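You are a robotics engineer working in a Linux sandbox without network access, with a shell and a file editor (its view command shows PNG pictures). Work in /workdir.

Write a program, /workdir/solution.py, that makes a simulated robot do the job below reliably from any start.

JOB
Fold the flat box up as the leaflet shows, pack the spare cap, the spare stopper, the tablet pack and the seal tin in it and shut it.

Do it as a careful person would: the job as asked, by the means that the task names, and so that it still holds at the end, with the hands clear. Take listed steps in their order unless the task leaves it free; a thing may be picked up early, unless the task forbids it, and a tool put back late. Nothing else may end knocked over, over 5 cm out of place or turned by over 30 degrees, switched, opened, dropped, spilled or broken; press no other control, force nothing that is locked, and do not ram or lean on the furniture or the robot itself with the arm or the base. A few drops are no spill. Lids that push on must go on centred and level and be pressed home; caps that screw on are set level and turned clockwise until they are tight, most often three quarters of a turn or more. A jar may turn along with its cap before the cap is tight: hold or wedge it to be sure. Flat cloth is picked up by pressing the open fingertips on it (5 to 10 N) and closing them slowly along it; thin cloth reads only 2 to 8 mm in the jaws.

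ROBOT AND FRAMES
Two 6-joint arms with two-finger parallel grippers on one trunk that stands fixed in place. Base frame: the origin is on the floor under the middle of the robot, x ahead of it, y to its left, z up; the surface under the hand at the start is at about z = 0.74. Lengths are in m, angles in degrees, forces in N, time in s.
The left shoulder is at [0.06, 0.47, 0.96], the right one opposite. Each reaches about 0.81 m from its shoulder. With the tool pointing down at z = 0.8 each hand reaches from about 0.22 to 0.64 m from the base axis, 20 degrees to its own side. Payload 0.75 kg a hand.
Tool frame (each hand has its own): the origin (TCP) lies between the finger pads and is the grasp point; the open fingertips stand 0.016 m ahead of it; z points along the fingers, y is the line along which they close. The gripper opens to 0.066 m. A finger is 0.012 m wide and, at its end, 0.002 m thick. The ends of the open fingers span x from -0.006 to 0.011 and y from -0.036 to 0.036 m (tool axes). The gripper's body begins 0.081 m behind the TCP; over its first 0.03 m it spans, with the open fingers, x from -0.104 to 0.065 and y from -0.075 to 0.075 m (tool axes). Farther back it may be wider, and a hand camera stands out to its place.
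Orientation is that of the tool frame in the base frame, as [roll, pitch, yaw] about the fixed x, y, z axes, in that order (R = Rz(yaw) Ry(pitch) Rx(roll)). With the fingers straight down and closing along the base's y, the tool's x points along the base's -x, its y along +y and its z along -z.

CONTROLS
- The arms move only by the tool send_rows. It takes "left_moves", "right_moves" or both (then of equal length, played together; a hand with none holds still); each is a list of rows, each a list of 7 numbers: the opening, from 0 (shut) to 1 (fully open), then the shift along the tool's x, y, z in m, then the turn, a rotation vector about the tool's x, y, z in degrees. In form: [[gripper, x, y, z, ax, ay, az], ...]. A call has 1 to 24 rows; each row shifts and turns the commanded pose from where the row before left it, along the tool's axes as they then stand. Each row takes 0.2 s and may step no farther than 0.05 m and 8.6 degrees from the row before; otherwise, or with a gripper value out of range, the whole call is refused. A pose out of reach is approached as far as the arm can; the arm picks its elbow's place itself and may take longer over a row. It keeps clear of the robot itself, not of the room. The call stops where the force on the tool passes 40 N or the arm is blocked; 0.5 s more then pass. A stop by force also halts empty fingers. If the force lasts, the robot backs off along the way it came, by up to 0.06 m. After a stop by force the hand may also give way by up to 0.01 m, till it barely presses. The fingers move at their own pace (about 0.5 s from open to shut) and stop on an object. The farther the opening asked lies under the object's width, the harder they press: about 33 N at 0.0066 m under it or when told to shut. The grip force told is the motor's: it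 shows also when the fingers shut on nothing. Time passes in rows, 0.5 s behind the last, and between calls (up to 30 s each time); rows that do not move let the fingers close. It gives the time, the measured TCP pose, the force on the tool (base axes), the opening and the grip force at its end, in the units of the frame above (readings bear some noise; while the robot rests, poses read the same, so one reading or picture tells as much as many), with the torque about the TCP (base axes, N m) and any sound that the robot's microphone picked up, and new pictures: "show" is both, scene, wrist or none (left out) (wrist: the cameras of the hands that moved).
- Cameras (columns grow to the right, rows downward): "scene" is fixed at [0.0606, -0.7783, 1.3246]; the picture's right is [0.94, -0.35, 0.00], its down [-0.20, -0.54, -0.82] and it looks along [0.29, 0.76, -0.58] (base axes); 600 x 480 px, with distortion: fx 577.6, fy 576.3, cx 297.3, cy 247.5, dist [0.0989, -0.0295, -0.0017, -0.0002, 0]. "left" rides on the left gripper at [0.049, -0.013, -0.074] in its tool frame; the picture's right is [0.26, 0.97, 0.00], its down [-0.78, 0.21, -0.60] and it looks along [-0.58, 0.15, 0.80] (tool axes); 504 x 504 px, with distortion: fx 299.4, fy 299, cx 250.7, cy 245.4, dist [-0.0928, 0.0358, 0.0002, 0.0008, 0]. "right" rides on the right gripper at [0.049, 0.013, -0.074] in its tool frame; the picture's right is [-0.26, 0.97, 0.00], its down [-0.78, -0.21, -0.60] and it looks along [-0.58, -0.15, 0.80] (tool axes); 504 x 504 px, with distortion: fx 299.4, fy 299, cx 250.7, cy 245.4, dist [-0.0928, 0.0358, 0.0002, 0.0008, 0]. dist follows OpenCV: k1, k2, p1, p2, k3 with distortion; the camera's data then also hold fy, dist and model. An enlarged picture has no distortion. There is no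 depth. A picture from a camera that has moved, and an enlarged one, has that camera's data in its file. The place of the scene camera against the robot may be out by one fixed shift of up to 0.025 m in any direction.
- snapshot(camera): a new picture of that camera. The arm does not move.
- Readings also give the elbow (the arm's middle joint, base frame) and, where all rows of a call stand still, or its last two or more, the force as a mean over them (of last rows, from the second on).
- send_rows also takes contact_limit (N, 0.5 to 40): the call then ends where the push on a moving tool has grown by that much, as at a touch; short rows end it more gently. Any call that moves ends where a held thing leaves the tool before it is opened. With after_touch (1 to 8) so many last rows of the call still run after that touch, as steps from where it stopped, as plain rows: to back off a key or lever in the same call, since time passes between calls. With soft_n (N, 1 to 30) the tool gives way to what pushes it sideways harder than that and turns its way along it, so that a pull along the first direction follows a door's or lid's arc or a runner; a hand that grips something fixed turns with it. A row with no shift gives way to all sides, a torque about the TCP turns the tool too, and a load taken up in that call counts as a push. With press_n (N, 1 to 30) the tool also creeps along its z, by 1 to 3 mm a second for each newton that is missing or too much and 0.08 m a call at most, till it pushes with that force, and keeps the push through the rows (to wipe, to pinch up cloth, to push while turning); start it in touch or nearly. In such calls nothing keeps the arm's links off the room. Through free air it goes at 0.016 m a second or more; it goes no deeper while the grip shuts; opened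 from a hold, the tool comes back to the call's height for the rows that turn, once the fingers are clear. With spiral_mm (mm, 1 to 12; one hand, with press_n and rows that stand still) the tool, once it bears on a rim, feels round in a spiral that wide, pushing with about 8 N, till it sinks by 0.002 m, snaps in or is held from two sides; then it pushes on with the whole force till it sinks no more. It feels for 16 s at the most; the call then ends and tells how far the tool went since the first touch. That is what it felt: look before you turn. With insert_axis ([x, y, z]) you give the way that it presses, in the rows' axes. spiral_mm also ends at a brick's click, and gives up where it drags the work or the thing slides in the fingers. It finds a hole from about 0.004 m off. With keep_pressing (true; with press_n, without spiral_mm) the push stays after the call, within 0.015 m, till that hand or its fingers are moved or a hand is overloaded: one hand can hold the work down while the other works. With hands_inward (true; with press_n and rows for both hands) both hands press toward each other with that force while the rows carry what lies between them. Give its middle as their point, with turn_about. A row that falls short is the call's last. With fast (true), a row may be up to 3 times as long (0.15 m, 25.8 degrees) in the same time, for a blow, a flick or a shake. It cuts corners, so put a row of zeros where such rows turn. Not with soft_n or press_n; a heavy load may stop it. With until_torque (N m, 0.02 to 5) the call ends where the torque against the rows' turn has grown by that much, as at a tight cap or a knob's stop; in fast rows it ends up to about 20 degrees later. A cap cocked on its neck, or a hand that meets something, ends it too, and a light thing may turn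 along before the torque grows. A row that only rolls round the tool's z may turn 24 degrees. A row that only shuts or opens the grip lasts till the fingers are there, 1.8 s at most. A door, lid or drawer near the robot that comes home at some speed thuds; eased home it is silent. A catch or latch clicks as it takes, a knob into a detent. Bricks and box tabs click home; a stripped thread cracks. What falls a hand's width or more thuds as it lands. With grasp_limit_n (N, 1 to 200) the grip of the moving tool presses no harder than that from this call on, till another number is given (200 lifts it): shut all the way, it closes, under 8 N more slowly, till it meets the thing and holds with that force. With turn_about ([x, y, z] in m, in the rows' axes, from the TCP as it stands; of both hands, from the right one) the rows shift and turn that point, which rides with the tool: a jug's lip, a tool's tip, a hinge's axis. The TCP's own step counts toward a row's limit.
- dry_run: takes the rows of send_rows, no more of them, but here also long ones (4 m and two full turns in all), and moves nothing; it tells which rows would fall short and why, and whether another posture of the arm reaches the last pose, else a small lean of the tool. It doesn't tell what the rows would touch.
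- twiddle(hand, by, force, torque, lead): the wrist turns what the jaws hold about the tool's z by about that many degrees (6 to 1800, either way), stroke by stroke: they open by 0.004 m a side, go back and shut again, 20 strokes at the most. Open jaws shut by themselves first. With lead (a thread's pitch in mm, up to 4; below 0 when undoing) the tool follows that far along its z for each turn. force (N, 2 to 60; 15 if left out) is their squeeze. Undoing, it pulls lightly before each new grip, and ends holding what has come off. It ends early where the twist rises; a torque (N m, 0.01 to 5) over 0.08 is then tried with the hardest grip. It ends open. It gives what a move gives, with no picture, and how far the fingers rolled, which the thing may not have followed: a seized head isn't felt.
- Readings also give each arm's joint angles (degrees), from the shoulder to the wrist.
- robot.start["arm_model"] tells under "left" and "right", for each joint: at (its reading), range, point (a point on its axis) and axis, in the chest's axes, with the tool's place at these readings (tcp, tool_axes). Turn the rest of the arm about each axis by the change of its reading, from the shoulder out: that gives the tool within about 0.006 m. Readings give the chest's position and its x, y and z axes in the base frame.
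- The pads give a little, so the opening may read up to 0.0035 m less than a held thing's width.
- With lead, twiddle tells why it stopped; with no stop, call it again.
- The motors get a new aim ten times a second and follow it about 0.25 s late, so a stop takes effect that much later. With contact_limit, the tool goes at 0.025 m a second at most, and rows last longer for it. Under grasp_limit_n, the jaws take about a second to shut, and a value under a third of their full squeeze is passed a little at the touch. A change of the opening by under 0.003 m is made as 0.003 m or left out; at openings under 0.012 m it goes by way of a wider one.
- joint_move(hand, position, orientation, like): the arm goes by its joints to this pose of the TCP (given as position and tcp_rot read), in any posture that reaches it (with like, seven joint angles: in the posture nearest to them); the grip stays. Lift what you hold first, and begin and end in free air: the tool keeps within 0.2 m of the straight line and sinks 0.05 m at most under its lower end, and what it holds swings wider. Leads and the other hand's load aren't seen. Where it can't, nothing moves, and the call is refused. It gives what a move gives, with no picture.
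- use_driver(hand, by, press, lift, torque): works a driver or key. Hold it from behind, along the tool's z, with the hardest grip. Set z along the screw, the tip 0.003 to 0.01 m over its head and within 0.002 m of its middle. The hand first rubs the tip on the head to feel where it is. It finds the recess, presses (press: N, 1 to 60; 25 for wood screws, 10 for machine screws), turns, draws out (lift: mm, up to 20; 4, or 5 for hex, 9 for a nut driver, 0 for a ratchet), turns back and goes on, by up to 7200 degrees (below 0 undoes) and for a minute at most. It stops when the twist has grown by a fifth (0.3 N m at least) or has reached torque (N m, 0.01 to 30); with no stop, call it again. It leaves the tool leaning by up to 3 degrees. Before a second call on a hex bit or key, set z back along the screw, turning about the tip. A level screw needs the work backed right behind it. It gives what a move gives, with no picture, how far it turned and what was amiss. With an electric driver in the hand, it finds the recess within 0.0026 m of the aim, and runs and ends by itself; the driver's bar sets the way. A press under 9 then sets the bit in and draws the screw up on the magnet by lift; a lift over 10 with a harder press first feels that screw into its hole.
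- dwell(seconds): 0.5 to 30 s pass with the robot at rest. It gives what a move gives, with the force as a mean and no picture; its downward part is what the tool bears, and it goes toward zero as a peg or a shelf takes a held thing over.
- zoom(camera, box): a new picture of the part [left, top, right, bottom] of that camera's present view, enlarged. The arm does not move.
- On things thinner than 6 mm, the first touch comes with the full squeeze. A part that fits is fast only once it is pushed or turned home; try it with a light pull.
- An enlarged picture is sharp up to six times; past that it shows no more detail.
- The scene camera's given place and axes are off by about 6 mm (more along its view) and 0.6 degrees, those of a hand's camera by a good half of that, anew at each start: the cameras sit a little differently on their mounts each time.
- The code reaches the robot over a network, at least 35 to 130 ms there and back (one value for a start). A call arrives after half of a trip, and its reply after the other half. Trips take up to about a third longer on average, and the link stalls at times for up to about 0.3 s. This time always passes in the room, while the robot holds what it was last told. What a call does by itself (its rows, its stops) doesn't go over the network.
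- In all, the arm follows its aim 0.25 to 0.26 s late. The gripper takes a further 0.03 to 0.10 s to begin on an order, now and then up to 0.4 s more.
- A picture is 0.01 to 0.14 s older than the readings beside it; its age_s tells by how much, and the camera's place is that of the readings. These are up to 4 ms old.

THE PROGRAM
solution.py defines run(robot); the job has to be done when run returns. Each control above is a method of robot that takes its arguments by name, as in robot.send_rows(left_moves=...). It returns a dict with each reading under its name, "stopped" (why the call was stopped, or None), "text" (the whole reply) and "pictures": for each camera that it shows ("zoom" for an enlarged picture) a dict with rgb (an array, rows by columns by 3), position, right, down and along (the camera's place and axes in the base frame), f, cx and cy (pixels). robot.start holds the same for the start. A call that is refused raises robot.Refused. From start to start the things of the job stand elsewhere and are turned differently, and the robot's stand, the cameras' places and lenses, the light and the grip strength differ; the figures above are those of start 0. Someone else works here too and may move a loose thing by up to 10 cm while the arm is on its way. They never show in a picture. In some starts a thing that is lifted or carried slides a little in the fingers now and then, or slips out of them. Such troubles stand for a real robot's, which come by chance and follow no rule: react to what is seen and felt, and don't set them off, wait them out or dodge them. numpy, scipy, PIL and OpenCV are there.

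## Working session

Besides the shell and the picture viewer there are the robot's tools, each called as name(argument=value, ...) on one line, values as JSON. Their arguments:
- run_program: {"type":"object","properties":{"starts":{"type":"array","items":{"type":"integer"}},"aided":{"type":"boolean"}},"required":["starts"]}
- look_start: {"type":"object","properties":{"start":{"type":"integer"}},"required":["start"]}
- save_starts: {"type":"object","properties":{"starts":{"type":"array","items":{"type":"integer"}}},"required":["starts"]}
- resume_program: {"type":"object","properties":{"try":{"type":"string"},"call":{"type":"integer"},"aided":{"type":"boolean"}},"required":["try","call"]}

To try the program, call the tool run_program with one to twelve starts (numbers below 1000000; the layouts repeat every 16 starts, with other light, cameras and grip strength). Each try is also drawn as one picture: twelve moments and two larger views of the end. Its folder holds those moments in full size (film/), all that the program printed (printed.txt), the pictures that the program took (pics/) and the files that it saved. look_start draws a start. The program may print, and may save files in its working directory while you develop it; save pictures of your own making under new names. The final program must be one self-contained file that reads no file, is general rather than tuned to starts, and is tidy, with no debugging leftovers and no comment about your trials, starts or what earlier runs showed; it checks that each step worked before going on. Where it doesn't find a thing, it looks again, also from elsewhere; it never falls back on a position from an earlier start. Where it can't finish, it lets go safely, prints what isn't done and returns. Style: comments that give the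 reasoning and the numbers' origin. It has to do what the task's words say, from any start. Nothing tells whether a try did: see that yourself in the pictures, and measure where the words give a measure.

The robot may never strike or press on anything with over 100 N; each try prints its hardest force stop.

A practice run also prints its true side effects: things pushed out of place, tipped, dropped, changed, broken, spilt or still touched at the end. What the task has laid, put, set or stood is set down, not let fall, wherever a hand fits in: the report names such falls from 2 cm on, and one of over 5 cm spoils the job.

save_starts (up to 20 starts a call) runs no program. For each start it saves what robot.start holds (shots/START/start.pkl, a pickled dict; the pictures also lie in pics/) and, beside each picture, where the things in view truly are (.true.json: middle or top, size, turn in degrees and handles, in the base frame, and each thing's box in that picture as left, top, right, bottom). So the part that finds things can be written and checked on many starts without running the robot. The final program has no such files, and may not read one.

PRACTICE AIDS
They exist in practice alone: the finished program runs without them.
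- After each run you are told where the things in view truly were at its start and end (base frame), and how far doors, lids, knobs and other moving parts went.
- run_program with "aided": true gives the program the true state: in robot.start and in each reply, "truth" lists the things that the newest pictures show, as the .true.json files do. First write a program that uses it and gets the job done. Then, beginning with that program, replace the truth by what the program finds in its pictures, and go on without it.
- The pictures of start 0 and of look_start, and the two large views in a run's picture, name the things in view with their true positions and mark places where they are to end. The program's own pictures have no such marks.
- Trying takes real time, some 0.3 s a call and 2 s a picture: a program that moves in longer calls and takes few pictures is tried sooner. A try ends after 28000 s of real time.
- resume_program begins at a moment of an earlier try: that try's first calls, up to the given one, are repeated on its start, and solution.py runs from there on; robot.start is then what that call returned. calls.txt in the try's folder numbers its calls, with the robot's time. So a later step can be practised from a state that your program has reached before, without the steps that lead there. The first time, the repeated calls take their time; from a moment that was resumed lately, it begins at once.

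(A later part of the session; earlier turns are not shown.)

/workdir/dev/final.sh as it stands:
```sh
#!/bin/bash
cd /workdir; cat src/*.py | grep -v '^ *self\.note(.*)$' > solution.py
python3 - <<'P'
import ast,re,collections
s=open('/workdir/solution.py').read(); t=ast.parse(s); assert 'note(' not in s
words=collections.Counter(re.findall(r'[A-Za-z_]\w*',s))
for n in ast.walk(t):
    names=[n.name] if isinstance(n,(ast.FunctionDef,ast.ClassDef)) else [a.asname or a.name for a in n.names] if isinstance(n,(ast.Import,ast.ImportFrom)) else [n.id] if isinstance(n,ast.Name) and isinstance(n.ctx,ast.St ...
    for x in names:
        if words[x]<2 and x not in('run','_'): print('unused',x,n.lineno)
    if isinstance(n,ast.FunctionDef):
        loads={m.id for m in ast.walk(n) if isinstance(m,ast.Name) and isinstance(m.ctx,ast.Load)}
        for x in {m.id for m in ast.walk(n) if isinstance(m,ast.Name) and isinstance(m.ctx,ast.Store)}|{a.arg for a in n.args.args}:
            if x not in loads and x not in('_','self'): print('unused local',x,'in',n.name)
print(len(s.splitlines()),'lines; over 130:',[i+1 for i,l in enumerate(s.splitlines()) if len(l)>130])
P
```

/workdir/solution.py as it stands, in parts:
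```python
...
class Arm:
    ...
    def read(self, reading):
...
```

```bash
cd /workdir; cat src/f_fold.py
```

```text
# --------------------------------------------------------------------------------------------------
# Folding.  A crease yields at about 14 degrees; bent farther and held for some seconds, it springs
# back to 0.58 of the angle.  So each panel is bent well past the angle that it is to keep.
# --------------------------------------------------------------------------------------------------
KEPT = 0.58
HOLD = 4.0
HOOKED = (52, 42, 65)           # where front wall, wall top and inner wall spring back to from their locked place


class Crease:
    """Axes at one place of a crease: `out` along the unbent panel, `up` off it, `side` along it toward the hand's side."""

    def __init__(self, box, hand, panel, along):
        parent, out, distance = CREASES[panel]
        self.origin = box.at(*(vec(*out) * distance + along * np.abs(out[::-1])), CARD / 2, parent)
        self.out, self.up = box.way(*out, 0, parent), box.way(0, 0, 1, parent)
        self.axis = np.cross(self.out, self.up)
        self.side = self.axis * np.sign(self.axis @ box.way(0.01, 1)) * (1 if hand == "left" else -1)
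        # The inner wall's tabs are not counted.
        self.width = (OUTLINES[panel] @ out).max() - distance - 3.1 * (panel == "inner")

    def at(self, out, up):
        return self.origin + out * self.out + up * self.up

    def turn(self, angle):
        return expm(rad(angle) * self.axis)

    def hand(self, lean_out, lean_side, roll):
        """Fingers that close across the crease; returns the axes and which finger (sign of y) is the outer one."""
        z = -(self.up + np.tan(rad(lean_side)) * self.side)
        R = self.turn(-lean_out) @ tool(z, np.cross(z, -roll * self.side))
        return R, np.sign(R[:, 1] @ self.out)


class Pinch:
    """Starts a fold in card that lies flat, where no finger gets under it.

    One fingertip presses on the card inside the crease, the other stands on the table against the panel's edge.
    Closing them while the hand rolls up lifts the edge by friction.
    """

    def __init__(self, box, hand, panel, along, lean=0, second=False):
        self.crease = c = Crease(Box(box.centre, box.yaw), hand, panel, along)
        self.R, self.outer = c.hand(0, lean, -1)
        # A wide pinch has the better lever, but its inner fingertip may slide under the hard squeeze and let the edge
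        # go.  So every second pinch is narrow and gentle, as are all on the inner wall: that would otherwise share its
        # bend with the wall top, 7 mm before it, and need twice the roll.
        narrow = second or panel == "inner"
        self.span, self.squeeze, self.peak = (c.width + 10, 12, 33) if narrow else (SPAN, 19, 30)
        # The outer fingertip lands this far off the edge; if a pinch has failed, it may have stood on the card.
        self.off = 6 if second else 4.5
        self.foot = c.at(c.width + self.off - self.span, 5 * np.sin(rad(lean)) + CARD / 2)

    def pose(self, tilt, g=None, share=0.0, up=0.0, press=26, apart=None, shove=0):
        """The hand tilted about the inner fingertip; `share` of the press goes to the outer one."""
        R, g, apart = self.crease.turn(tilt) @ self.R, g or self.span, apart or self.span
        return Pose(self.foot + up * UP + R[:, 1] * self.outer * apart * share, R, g,
                    (0, self.outer * apart * (share - 0.5), TIP), -press * UP - shove * self.crease.out, press == 0)

    def chord(self, angle, gap):
        """Slope and length of the line between the fingertips, `gap` apart on the flat card, at this angle of the panel."""
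        width = self.crease.width
        out, up = gap - width + width * np.cos(rad(angle)), width * np.sin(rad(angle))
        return deg(np.arctan2(up, out)), np.hypot(out, up)

    def keys(self):
        slope, length = self.chord(self.peak, self.span - 6)
        return [self.pose(-7, share=1, up=4.5), self.pose(2, up=80), self.pose(slope - 3, apart=length)]


class Push:
    """Bends a panel whose edge stands off the table, with the pad of the outer one of the open fingers."""

    def __init__(self, box, hand, panel, along, lean_out=8, lean_side=20, roll=1, g=SPAN):
        self.crease, self.g, self.first = Crease(box, hand, panel, along), g, max(box.angles[panel], 0)
        self.R, self.outer = self.crease.hand(lean_out, lean_side, roll)
        self.rest = 5 * np.sin(rad(lean_side))

    def tip(self, out, up, push=(0, 0, 0)):
        return Pose(self.crease.at(out, up + self.rest), self.R, self.g, (0, self.outer * self.g / 2, TIP), push)

    def pose(self, angle):
        """The fingertip hangs a little below the edge; the crease takes about 5 N there, and at first the finger
        also has to press inward, so that the edge does not slide off it."""
        c, a = self.crease, rad(angle)
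        push = c.turn(angle) @ (5 * c.up - np.interp(angle, (30, 65), (6, 0)) * c.out)
        under = np.interp(angle, (30, 90), (np.clip(c.width * np.sin(rad(self.first)) - 4, 6, 12), 11))
        if angle < 90:
            return self.tip(c.width * np.cos(a) + 1, max(c.width * np.sin(a) - under, -3), push)
        return self.tip((c.width - under) * np.cos(a) + 1.5 * np.sin(a), (c.width - under) * np.sin(a) - 1.5 * np.cos(a), push)


class Folder(Worker):
    def __init__(self, robot):
        super().__init__(robot)
        self.pinches = dict.fromkeys(CREASES, 0)

    def against(self, hand, poses, pace, share=0.7, **options):
        """Moves one hand while the other, which pins the box, leans against its push."""
        held = self.arms[other(hand)].goal
        self.go(pace, **{hand: poses, other(hand): [held.but(push=held.push * UP - share * p.push * LEVEL) for p in poses]},
                **options)

    def pinch_up(self, hand, panel, along, lean=0):
        pinch = Pinch(self.box, hand, panel, along, lean, self.pinches[panel] % 2)
        arm, c, pose, peak, span = self.arms[hand], pinch.crease, pinch.pose, pinch.peak, pinch.span
        self.pinches[panel] += 1

        def heights():
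            return np.array([arm.point((0, s * pinch.outer * arm.width / 2, TIP))[2] for s in (-1, 1)])

        self.hover(hand, pose(2, up=80, press=0))
        self.move(hand, pose(2, up=12, press=0), 20, free=True)
        # Both tips have to bear, which they do only within a degree of tilt; so each is first touched down alone.
        self.move(hand, [pose(2, press=0), pose(2)], 5)
        floor = heights()
        self.move(hand, pose(-7, share=1, up=4.5, press=22), 3)
        floor[1] = heights()[1]
        level = deg((floor[1] - floor[0]) / span)
        for _ in range(4):
            self.move(hand, pose(level, share=0.2), 2)
            off = heights() - floor
            if off[0] < 0.25 and off[1] < 0.6:
                break
            level -= deg((off[1] - off[0] - 0.2) / span)
        # The opening asked lies 8.5 mm under the card, which gives the whole squeeze even if the box is 3 mm off.
        self.move(hand, pose(level, span - pinch.off - 8.5, 0.1, apart=span - 5), 50, rest=2,
                  grasp_limit_n=min(pinch.squeeze, 14))
        self.note(("squeezed", round(level, 1), _, floor - TABLE, self.reading[hand + "_finger_force"]))
        gap = arm.width
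        pinch.foot = pinch.foot + c.out * ((arm.point((0, -pinch.outer * arm.width / 2, TIP)) - pinch.foot) @ c.out)

        def bent(angle, under, **more):
            slope, length = pinch.chord(angle, gap)
            return pose(level + slope, min(length - under, SPAN), apart=length, **more)

        # The edge holds by friction up to about a degree for each newton of squeeze; the inner tip would slide
        # under so hard a squeeze, were the hand not shoved against it.
        self.move(hand, [bent(3, 10, shove=3.5), bent(7, 10, shove=7)], 50)
        self.move(hand, [bent(a, 13, shove=7, press=min(25 + a / 5, 28)) for a in np.arange(8, peak + 1, 1.5)],
                  50, rest=5, grasp_limit_n=pinch.squeeze)
        self.note(("peak", self.reading[hand + "_finger_force"]))
        self.move(hand, [bent(0.73 * peak, 8, press=22), bent(peak / 3, 0, press=14), bent(peak / 5, -7, press=8)], 4)
        clear = bent(peak / 5, -9, press=0)
        self.move(hand, [clear.but(4 * UP), clear.but(70 * UP + 5 * c.out)], 15)

    def push_over(self, hand, push, top):
        first, c = push.first, push.crease
        start = push.pose(first)
        self.hover(hand, start.slack(8 * c.out + 80 * UP))
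        self.move(hand, start.slack(8 * c.out + 4 * UP), 15, free=True)
        self.against(hand, [start.slack(), start.but(push=-7 * c.out if first < 30 else start.push)], 5)
        self.note("edge")
        self.against(hand, [push.pose(a) for a in np.linspace(first, top, int((top - first) / 12) + 2)], 4.5)
        self.wait(HOLD)
        self.note("held")
        self.against(hand, [push.pose(a).slack() for a in np.linspace(top, KEPT * top - 14, 5)], 8)
        self.lift_clear(hand)

    def raise_panel(self, hand, panel, along, goal, spare, pin, lean=0, **how):
        """Brings a panel from flat to `goal` degrees, or up to `spare` less."""
        top = goal / KEPT
        u, v = self.box.local(Crease(self.box, hand, panel, along).origin)[:2]

        def keys(box):
            pinch, push = Pinch(box, hand, panel, along, lean), Push(box, hand, panel, along, **how)
            starting = pinch.keys() if box.angles[panel] < 5 else []
            return [(hand, p) for p in starting + [push.pose(push.first).but(8 * push.crease.out), push.pose(top)]] + [
                (other(hand), self.holder(box, other(hand), *pin))]

        def act():
            self.arrange(keys)
            if self.box.angles[panel] < 5:
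                self.pinch_up(hand, panel, along, lean)
                self.box = self.box.bent({panel: 11})
            else:
                self.pin(other(hand), self.holder(self.box, other(hand), *pin))
                self.push_over(hand, Push(self.box, hand, panel, along, **how), top)
                self.lift_clear(other(hand))
                self.box = self.box.bent({panel: goal})

        self.until(lambda: self.box.angles[panel] > goal - spare, act, lambda: self.look(u, v, [panel]), 7)
        # The edge of its shadow can make a panel look farther bent than it ever was.
        self.box = self.box.bent({panel: min(self.box.angles[panel], goal + 3)})

    def peg(self, box, ear, angle, off=0, push=0):
        """The outer fingertip behind an ear at this angle, 40 mm from its crease.

        The hand leans so that only the tip touches, low down: pushed higher up, the side tips inward and the ear jams on
        the flat wall under it.
        """
        hand, s = HANDS[ear[0] == "back ear"], ear[1]
        side, c, a = self.arms[hand].side, Crease(box, hand, ear, s * 108), rad(angle)
        z = -box.way(s * np.interp(angle, (50, 146), (0.07, -0.15)), 0.33 * side, 1)
        R, g = tool(z, np.cross(z, box.way(0, side))), np.interp(angle, (0, 50), (SPAN, 36))
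        # The fingertip is 12 mm wide and 2 mm thick.
        off += CARD / 2 + 6 * abs(np.sin(a)) + 2 * max(-np.cos(a), 0)
        at = (0, np.sign(R[:, 1] @ box.way(s, 0)) * g / 2, TIP)
        return Pose(c.origin + c.turn(angle) @ (40 * c.out - off * c.up), R, g, at, push * c.turn(angle) @ c.up)

    def base_pin(self, box, hand):
        return self.holder(box, hand, 0, 5, 32, 12) if hand == "left" else self.holder(box, hand, 0, -30)

    def tray_keys(self, box):
        keys = [(h, self.base_pin(box, h)) for h in HANDS]
        for hand, name in zip(HANDS, ("front ear", "back ear")):
            keys += [(hand, self.peg(box, (name, s), a, 14).but(up * UP))
                     for s in (NEAR, FAR) for a, up in ((0, 60), (0, 0), (145, 0))]
        return keys + self.front_keys(box)

    def fold_ear(self, ear, top=146):
        """A finger sweeps round the ear's crease like a peg."""
        hand = HANDS[ear[0] == "back ear"]
        self.arrange(self.tray_keys)
        first, peg = self.box.angles[ear], lambda *a, **k: self.peg(self.box, ear, *a, **k)
        self.pin(other(hand), self.base_pin(self.box, other(hand)), 18)
        self.hover(hand, peg(first, 14).but(60 * UP))
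        self.move(hand, peg(first, 14), 15, free=True)
        self.move(hand, [peg(first + a, push=2.5) for a in (0, 12, 24, 36)], 7)
        self.note("begun")
        self.move(hand, [peg(a, push=2.5) for a in np.linspace(first + 36, top, 9)], 7)
        self.wait(HOLD)
        self.note("held")
        self.move(hand, [peg(a) for a in np.linspace(top, KEPT * top - 15, 5)], 10)
        self.lift_clear(*HANDS)
        self.box = self.box.bent({ear: KEPT * top})

    def on_inner(self, box, angles, g, lean, force=0, radius=33, off=1.5, finger=-1):
        """A left fingertip on the inner wall's outer face, for these angles of front wall, wall top and inner wall."""
        box = box.bent(zip(FRONT, angles))
        R = tool(-box.way(0, np.tan(rad(lean)), 1), box.way(0, 1))
        return Pose(box.at(38, 124 + radius, CARD / 2 - off, "inner"), R, g,
                    (0, finger * g / 2 - 1, TIP), box.way(0, 0, force, "inner"))

    def clamp(self, box, g, up, press=0):
        """The right hand's inner fingertip on the base at the foot of the near side, the other finger outside it."""
        c = Crease(box, "right", ("side", NEAR), -12)
        R, outer = c.hand(-3, 20, 1)
        return Pose(c.at(-4.5, up + 3.2), R, g, (0, -outer * g / 2, TIP), -press * UP, press == 0)

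    def on_top(self, box):
        """The shut right hand on the wall top, leaning away from the left one."""
        z = -box.way(-0.62, -0.3, 1)
        return self.either("right", Pose(box.at(-60, 69, 49), tool(z, np.cross(z, box.way(0, 1))), 0))

    def front_keys(self, box):
        pinch = Pinch(box, "left", "inner", 0)
        left = pinch.keys() + [self.on_inner(box, (0, 0, 0), 36, 48, radius=50, finger=1),
                               self.on_inner(box, (89, 75, 20), 36, 30, finger=1), self.on_inner(box, (90, 92, 60), 30, 0)]
        return [("left", p) for p in left] + [("right", self.clamp(box, 44, 0)), ("right", self.on_top(box))]

    def clamp_side(self):
        """Pins the box and holds the near side upright, so that its ear stops the front wall at 90 degrees."""
        tip, inward = lambda *a: self.clamp(self.box, *a), self.box.way(1, 0)
        self.hover("right", tip(44, 90).but(8 * inward))
        self.move("right", [tip(44, 45).but(8 * inward), tip(44, 8).but(2 * inward)], 15, free=True)
        self.move("right", [tip(44, 0), tip(44, 0, 20)], 6)
        self.move("right", [tip(g, 0, 20) for g in (36, 28, 20, 12, 4, 0)], 8, grasp_limit_n=20)
        self.note("clamped")

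    def roll_front(self):
        """The outer finger slides under the inner wall, raises the front wall and bends the wall top over."""
        outer = lambda angles, lean, force=0, **more: self.on_inner(self.box, angles, 36, lean, force, finger=1, **more)
        start = outer((0, 0, 0), 48, radius=51)
        self.hover("left", start.but(80 * UP))
        self.move("left", start.but(12 * UP), free=True)
        # A light press keeps the fingertip on the table, whatever the calibration has left over.
        self.move("left", [p.but(3.5 * UP, push=-2 * UP) for p in (start, outer((0, 0, 0), 48, radius=34))], 5)
        self.note("under")
        # The angles are those in which the three creases yield under a push on the inner wall.
        self.against("left", [outer(*step) for step in (
            ((3, 14, 8), 48, 2), ((12, 20, 12), 48, 3), ((25, 22, 13), 45, 3), ((40, 22, 13), 40, 3),
            ((55, 22, 13), 35, 3), ((70, 22, 13), 30, 3), ((88, 24, 14), 30, 4), ((89, 40, 17), 30, 6),
            ((89, 55, 18), 30, 6), ((89, 75, 20), 30, 6))], 6, 0.5)
        self.wait(2)
        self.note("rolled")
        self.against("left", [outer(angles, 30) for angles in ((85, 60, 15), (65, 48, 10), (45, 38, 6))], 10)
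        self.move("left", self.arms["left"].goal.but(self.box.way(0, 15, 30)))
        self.box = self.box.bent(zip(FRONT, (52, 43, 10)))

    def draw_down(self):
        """The fingers straddle the front wall and draw the inner wall down against it."""
        first, inner = [self.box.angles[k] for k in FRONT], lambda *a, **k: self.on_inner(self.box, *a, **k)
        if first[1] + first[2] < 80:
            start = inner(first, 36, 25, off=12)
            way = [inner(np.maximum(first, angles), *more) for angles, *more in (
                (first, 36, 25, 0), ((70, 55, 13), 40, 20, 3), ((88, 65, 17), 45, 15, 5),
                ((89, 75, 20), 45, 10, 6), ((89, 92, 28), 44, 6, 7))]
        else:
            # A wall that has been down before stands bent like a hook; the outer finger has to set it upright.
            start = inner(HOOKED, 52, 42, off=10)
            way = [inner((front, *HOOKED[1:]), g, lean).but(push=self.box.way(0, -force))
                   for front, g, lean, force in ((52, 42, 42, 0), (70, 39, 26, 3), (89, 39, 8, 4))]
        self.hover("left", start.but(45 * UP))
        self.move("left", start, 15, free=True)
        self.against("left", way, 5, 0.5, grasp_limit_n=12)
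        self.note("hooked")
        for angles, g in (((89, 92, 45), 37), ((90, 92, 60), 30)):
            self.against("left", [inner(angles, g, 0).but(push=self.box.way(0, 4, -8), lead=False)], 4, 0.6)
            self.note(angles)
        # The soft arm lags by up to 6 mm here; a wall that curls up instead of rising holds it back by twice that.
        left = self.arms["left"]
        if (left.point() - left.goal.p) @ self.box.way(0, 1) > 9:
            raise Trouble("the front wall has not come up")

    def land_on_top(self):
        """The box gives way to the left hand by some millimetres; that hand's outer finger tells where the wall now is."""
        left = self.arms["left"]
        shift = self.box.local(left.point((0, left.width / 2, TIP)))[1] - CREASES["front"][2] - CARD / 2
        top = self.on_top(self.box).but(self.box.way(0, np.clip(shift, -6, 6)))
        self.move("right", top.but(20 * UP), 20, free=True)
        self.move("right", top, 6)
        return top

    def lock_front(self):
        """The left hand pinches the two walls together, so lightly that the inner one can slide, and the right hand
        presses on the wall top till both tabs click.  If an ear is caught under the wall top, each round of pinching,
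        pressing and easing works it a little farther."""
        left, right = self.arms["left"], self.arms["right"]
        pinch = Pose(self.box.at(38, 69, 17), left.goal.R, 0, push=-4 * UP, lead=False)
        self.against("left", [pinch.but(g=22), pinch], 50, grasp_limit_n=10)
        self.note("pinched")
        # Opened under the press, the fingers would drag on the base with nearly the force that stops the arm.
        held = right.goal.slack(g=44)
        self.move("right", [held.but(g=0), held], 10)
        self.move("right", held.but(self.box.way(10, 0, 60)), 15)
        self.box, self.clicks = self.box.bent(zip(FRONT, (89, 80, 95))), 0
        self.hover("right", self.on_top(self.box).but(self.box.way(-60, -60, 60)))
        top = self.land_on_top()
        press = lambda force, rest=3: self.move("right", top.but(push=-force * UP, lead=False), 6, rest=rest)
        for turn in range(8):
            press(31 if turn else 28)
            # Both walls with an ear between them are 10 mm thick.  A gap means that a tab stands on the base, short
            # of its slot: it gets on only while the press is off.
            if 12.5 < left.width < 20:
                self.note("standing")
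                press(1)
                self.grip("left", 0, 22)
                self.grip("left", 0, 12)
                self.note("eased")
                press(31)
            self.note(("pressed", self.clicks))
            if right.point()[2] < top.p[2] - 9:
                self.note("slid off")
                self.move("right", top.but(right.point() - top.p + 25 * UP), 10)
                top = self.land_on_top()
                continue
            gaping = left.width > 12.5
            self.grip("left", 18)
            self.wait(1)
            self.note(("opened", self.clicks))
            if self.clicks > 1 or turn == 7:
                break
            press(8, 2)
            # A hand that a caught ear has held up is wedged on the sloping wall, too high to draw the tabs in.
            if left.point()[2] > pinch.p[2] + 3:
                self.move("left", [pinch.but(up * UP, g=32) for up in (3, 0)], 4, rest=2)
                self.note("lowered")
            press(20, 0)
            self.grip("left", 0, 22 if gaping or turn % 3 == 1 else 14)
        # Opened wide, the fingers come free even of a wall that springs back.
        self.move("left", [pinch.slack(g=30), pinch.slack(self.box.way(0, 7), g=SPAN)], 12)
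        self.move("right", top.but(30 * UP), 10)
        self.lift_clear(*HANDS)
        self.box = self.box.bent(LATCHED if self.clicks > 1 else zip(FRONT, HOOKED))

    def fold_front(self):
        self.arrange(self.front_keys)
        front, top = self.box.angles["front"], self.box.angles["top"]
        # A fingertip gets under an edge that stands 3 mm high.  Each further pinch would weaken the inner wall's crease.
        if front < 25 and self.box.at(0, 165, 0, "inner")[2] < TABLE + 3.3:
            self.pinch_up("left", "inner", 0)
            self.box = self.box.bent({"top": 10, "inner": 6})
            return
        self.clamp_side()
        if front + top < 60:
            self.roll_front()
            self.look(0, 100, FRONT, ["left"])
            if self.box.angles["front"] < 30:
                raise Trouble("the finger missed the front wall")
        self.draw_down()
        self.lock_front()

    def on_flap_edge(self, box, back, g, up=0):
        box = box.bent({"back": 0.8 * back, "lid": 0.25 * back})
        R = tool(box.way(0, 1, -0.15, "flap"), box.way(0, 0, 1, "flap"))
        return Pose(box.at(0, -277 - up, CARD / 2, "flap"), R, g)

    def lift_lid(self, top=40):
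        """The right hand takes the flap and lifts the lid till it stays off the table."""
        grip = lambda *a: self.on_flap_edge(self.box, *a)
        self.hover("right", grip(0, 30, 70))
        self.move("right", grip(0, 30), 15, free=True)
        self.grip("right", 0, 15)
        self.move("right", [grip(a, 0) for a in np.linspace(0, top, 7)], 10)
        self.wait(3)
        self.note("lifted")
        self.move("right", [grip(a, 0) for a in np.linspace(top, 0.4 * top, 4)], 10)
        self.move("right", [grip(0.4 * top, 30), grip(0.4 * top, 30, 45)], 15)
        self.box = self.box.bent({"back": 11, "lid": 1})

    def under_lid(self, box, back, lid, under=14, off=0):
        """The pad of the right hand's rear finger on the lid's outer face, at its end."""
        box = box.bent({"back": back, "lid": lid})
        R = tool(-box.way(0, -np.tan(rad(40)), 1), box.way(0, 1))
        way = R[:, 2] if R[:, 2] @ box.way(0, 0, -1, "lid") > 0 else box.way(0, 1, 0, "lid")
        return Pose(box.at(0, -255, -off, "lid") + under * way, R, SPAN, (0, -SPAN / 2, TIP))

    def back_keys(self, box):
        right = [self.on_flap_edge(box, 0, 30), self.on_flap_edge(box, 0, 30, 70), self.on_flap_edge(box, 40, 0),
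                 self.under_lid(box, 11, 1, 10, 8), self.under_lid(box, 92, 12)]
        return [("right", p) for p in right] + [("left", self.holder(box, "left", 0, -5, 28))]

    def raise_back(self):
        self.pin("left", self.holder(self.box, "left", 0, -5, 28), 14)
        if self.box.at(0, -255, 0, "lid")[2] < TABLE + 20:
            self.lift_lid()
        else:
            back, lid = self.box.angles["back"], self.box.angles["lid"]
            start = self.under_lid(self.box, back, lid, 10, 8)
            self.hover("right", start.but(self.box.way(0, -45, 70)))
            self.move("right", [start.but(self.box.way(0, -20, 10)), start], 15, free=True)
            self.move("right", [self.under_lid(self.box, a, 12) for a in np.linspace(back, 92, 13)], 12)
            self.wait(HOLD)
            self.note("held")
            self.move("right", [self.under_lid(self.box, a, 4) for a in np.linspace(90, 45, 7)], 20)
            self.move("right", self.arms["right"].goal.but(self.box.way(0, -50, 30)))
            self.box = self.box.bent({"back": 44, "lid": 2})
        self.lift_clear("left")
```

```bash
cd /workdir; dev/final.sh; cp solution.py final_116.py; rm -rf src_116; cp -r src src_116; python3 -c "import ast;ast.parse(open('solution.py').read())"; cat src/g_job.py
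```

```text
1875 lines; over 130: []


# --------------------------------------------------------------------------------------------------
# The job
# --------------------------------------------------------------------------------------------------
class Job(Packer):
    def until(self, done, act, check, tries):
        """Acts and checks till the step is done; a stop or a slip only costs a try."""
        for _ in range(tries):
            if done():
                return
            try:
                act()
                check()
            except Trouble as trouble:
                self.note(("trouble", str(trouble)[:150]))
                self.let_go()
                check()
        if not done():
            raise Trouble("it did not work in several tries")

    def let_go(self):
        """Sets down what is carried, takes all pushes off, opens the fingers a little and gets both hands out of the way."""
        loaded, self.loaded = self.loaded, False
        for hand, arm in self.arms.items():
            if loaded and arm.goal.g == 0 and arm.width > 25:
                with suppress(Trouble):
                    self.move(hand, arm.goal.but((TABLE + GRIP_HEIGHT - arm.point((0, 0, TIP))[2]) * UP), 5, contact_limit=12)
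            with suppress(Trouble):
                self.move(hand, [arm.goal.slack(), arm.goal.slack(g=min(arm.width + 12, SPAN))], 50, rest=2)
                self.lift_clear(hand, height=120)
        for hand in sorted(HANDS, key=lambda h: -self.arms[h].goal.tcp[2]):
            with suppress(Trouble):
                self.stand_by(hand)

    def clear_table(self):
        for item in sorted(self.items, key=lambda i: (i.place[1] < 0, -abs(i.place[1]))):
            self.until(lambda: not self.in_the_way(item), lambda: self.park(item), lambda: self.check_on(item), 4)
        self.look()

    def check_on(self, *things):
        place = np.mean([item.place for item in things], axis=0)
        pictures = self.from_above(HANDS[int(place[1] < -60)], place, 300)
        for item in things:
            item.update(pictures, 200) or self.hunt(item)

    def sides(self):
        # The far one comes first: upright it takes less room, so the box can then lie farther from the robot.
        for s in (FAR, NEAR):
            self.raise_panel("left", ("side", s), 30, 77, 12, (0, -30))

    def ears(self):
        for name, s in product(("front ear", "back ear"), (NEAR, FAR)):
            ear = (name, s)
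            self.until(lambda: self.box.angles[ear] > 68, lambda: self.fold_ear(ear),
                       lambda: self.look(70 * s, 80 if name == "front ear" else -80, [ear]), 3)

    def front(self):
        self.until(lambda: self.box.latched, self.fold_front,
                   lambda: self.look(0, 90, FRONT, or_else=[LATCHED, zip(FRONT, HOOKED)]), 8)
        self.box = self.box.bent(LATCHED)
        self.look()

    def wings(self):
        for s in (FAR, NEAR):
            self.raise_panel("right", ("wing", s), -198, 98, 9, (-10 * s, -140, 28), lean=8 * (s == FAR))

    def flap(self):
        self.raise_panel("right", "flap", 0, 58, 12, (0, -168), lean_out=20, lean_side=0, roll=-1, g=36)

    def back(self):
        self.arrange(self.last_keys)
        self.until(lambda: self.box.angles["back"] > 35, self.raise_back, lambda: self.look(0, -120, ["back", "lid"]), 5)

    def packed(self, item):
        return norm((item.place - self.box.at(*item.spot)) * LEVEL) < 11

    def fill(self):
        def pack_all():
            for item in self.items:
                self.until(lambda: self.packed(item), lambda: self.pack(item), lambda: self.check_on(item), 4)

        self.until(lambda: all(map(self.packed, self.items)), pack_all, lambda: self.check_on(*self.items), 2)
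        self.look(0, -40, ["back", "lid"])

    def shut(self):
        self.until(lambda: self.box.angles["back"] + self.box.angles["lid"] > 176, self.shut_lid, self.check_lid, 5)


STEPS = ((Job.survey, "finding the box and the things"), (Job.clear_table, "making room"),
         (Job.sides, "folding the sides up"), (Job.ears, "folding the ears in"), (Job.front, "locking the front wall"),
         (Job.wings, "folding the lid's wings"), (Job.flap, "folding the lid's flap"), (Job.back, "raising the back wall"),
         (Job.fill, "packing the four things"), (Job.shut, "shutting the lid"))


def run(robot):
    job = Job(robot)
    for i, (step, _) in enumerate(STEPS):
        try:
            step(job)
        except Exception as trouble:
            # Whatever went wrong, a refused call included, the hands must not be left pressing or holding.
            with suppress(robot.Refused):
                job.let_go()
            print(f"Not done: {', '.join(name for _, name in STEPS[i:])} ({trouble}).")
            return
    print("The box is folded, packed and shut.")
```

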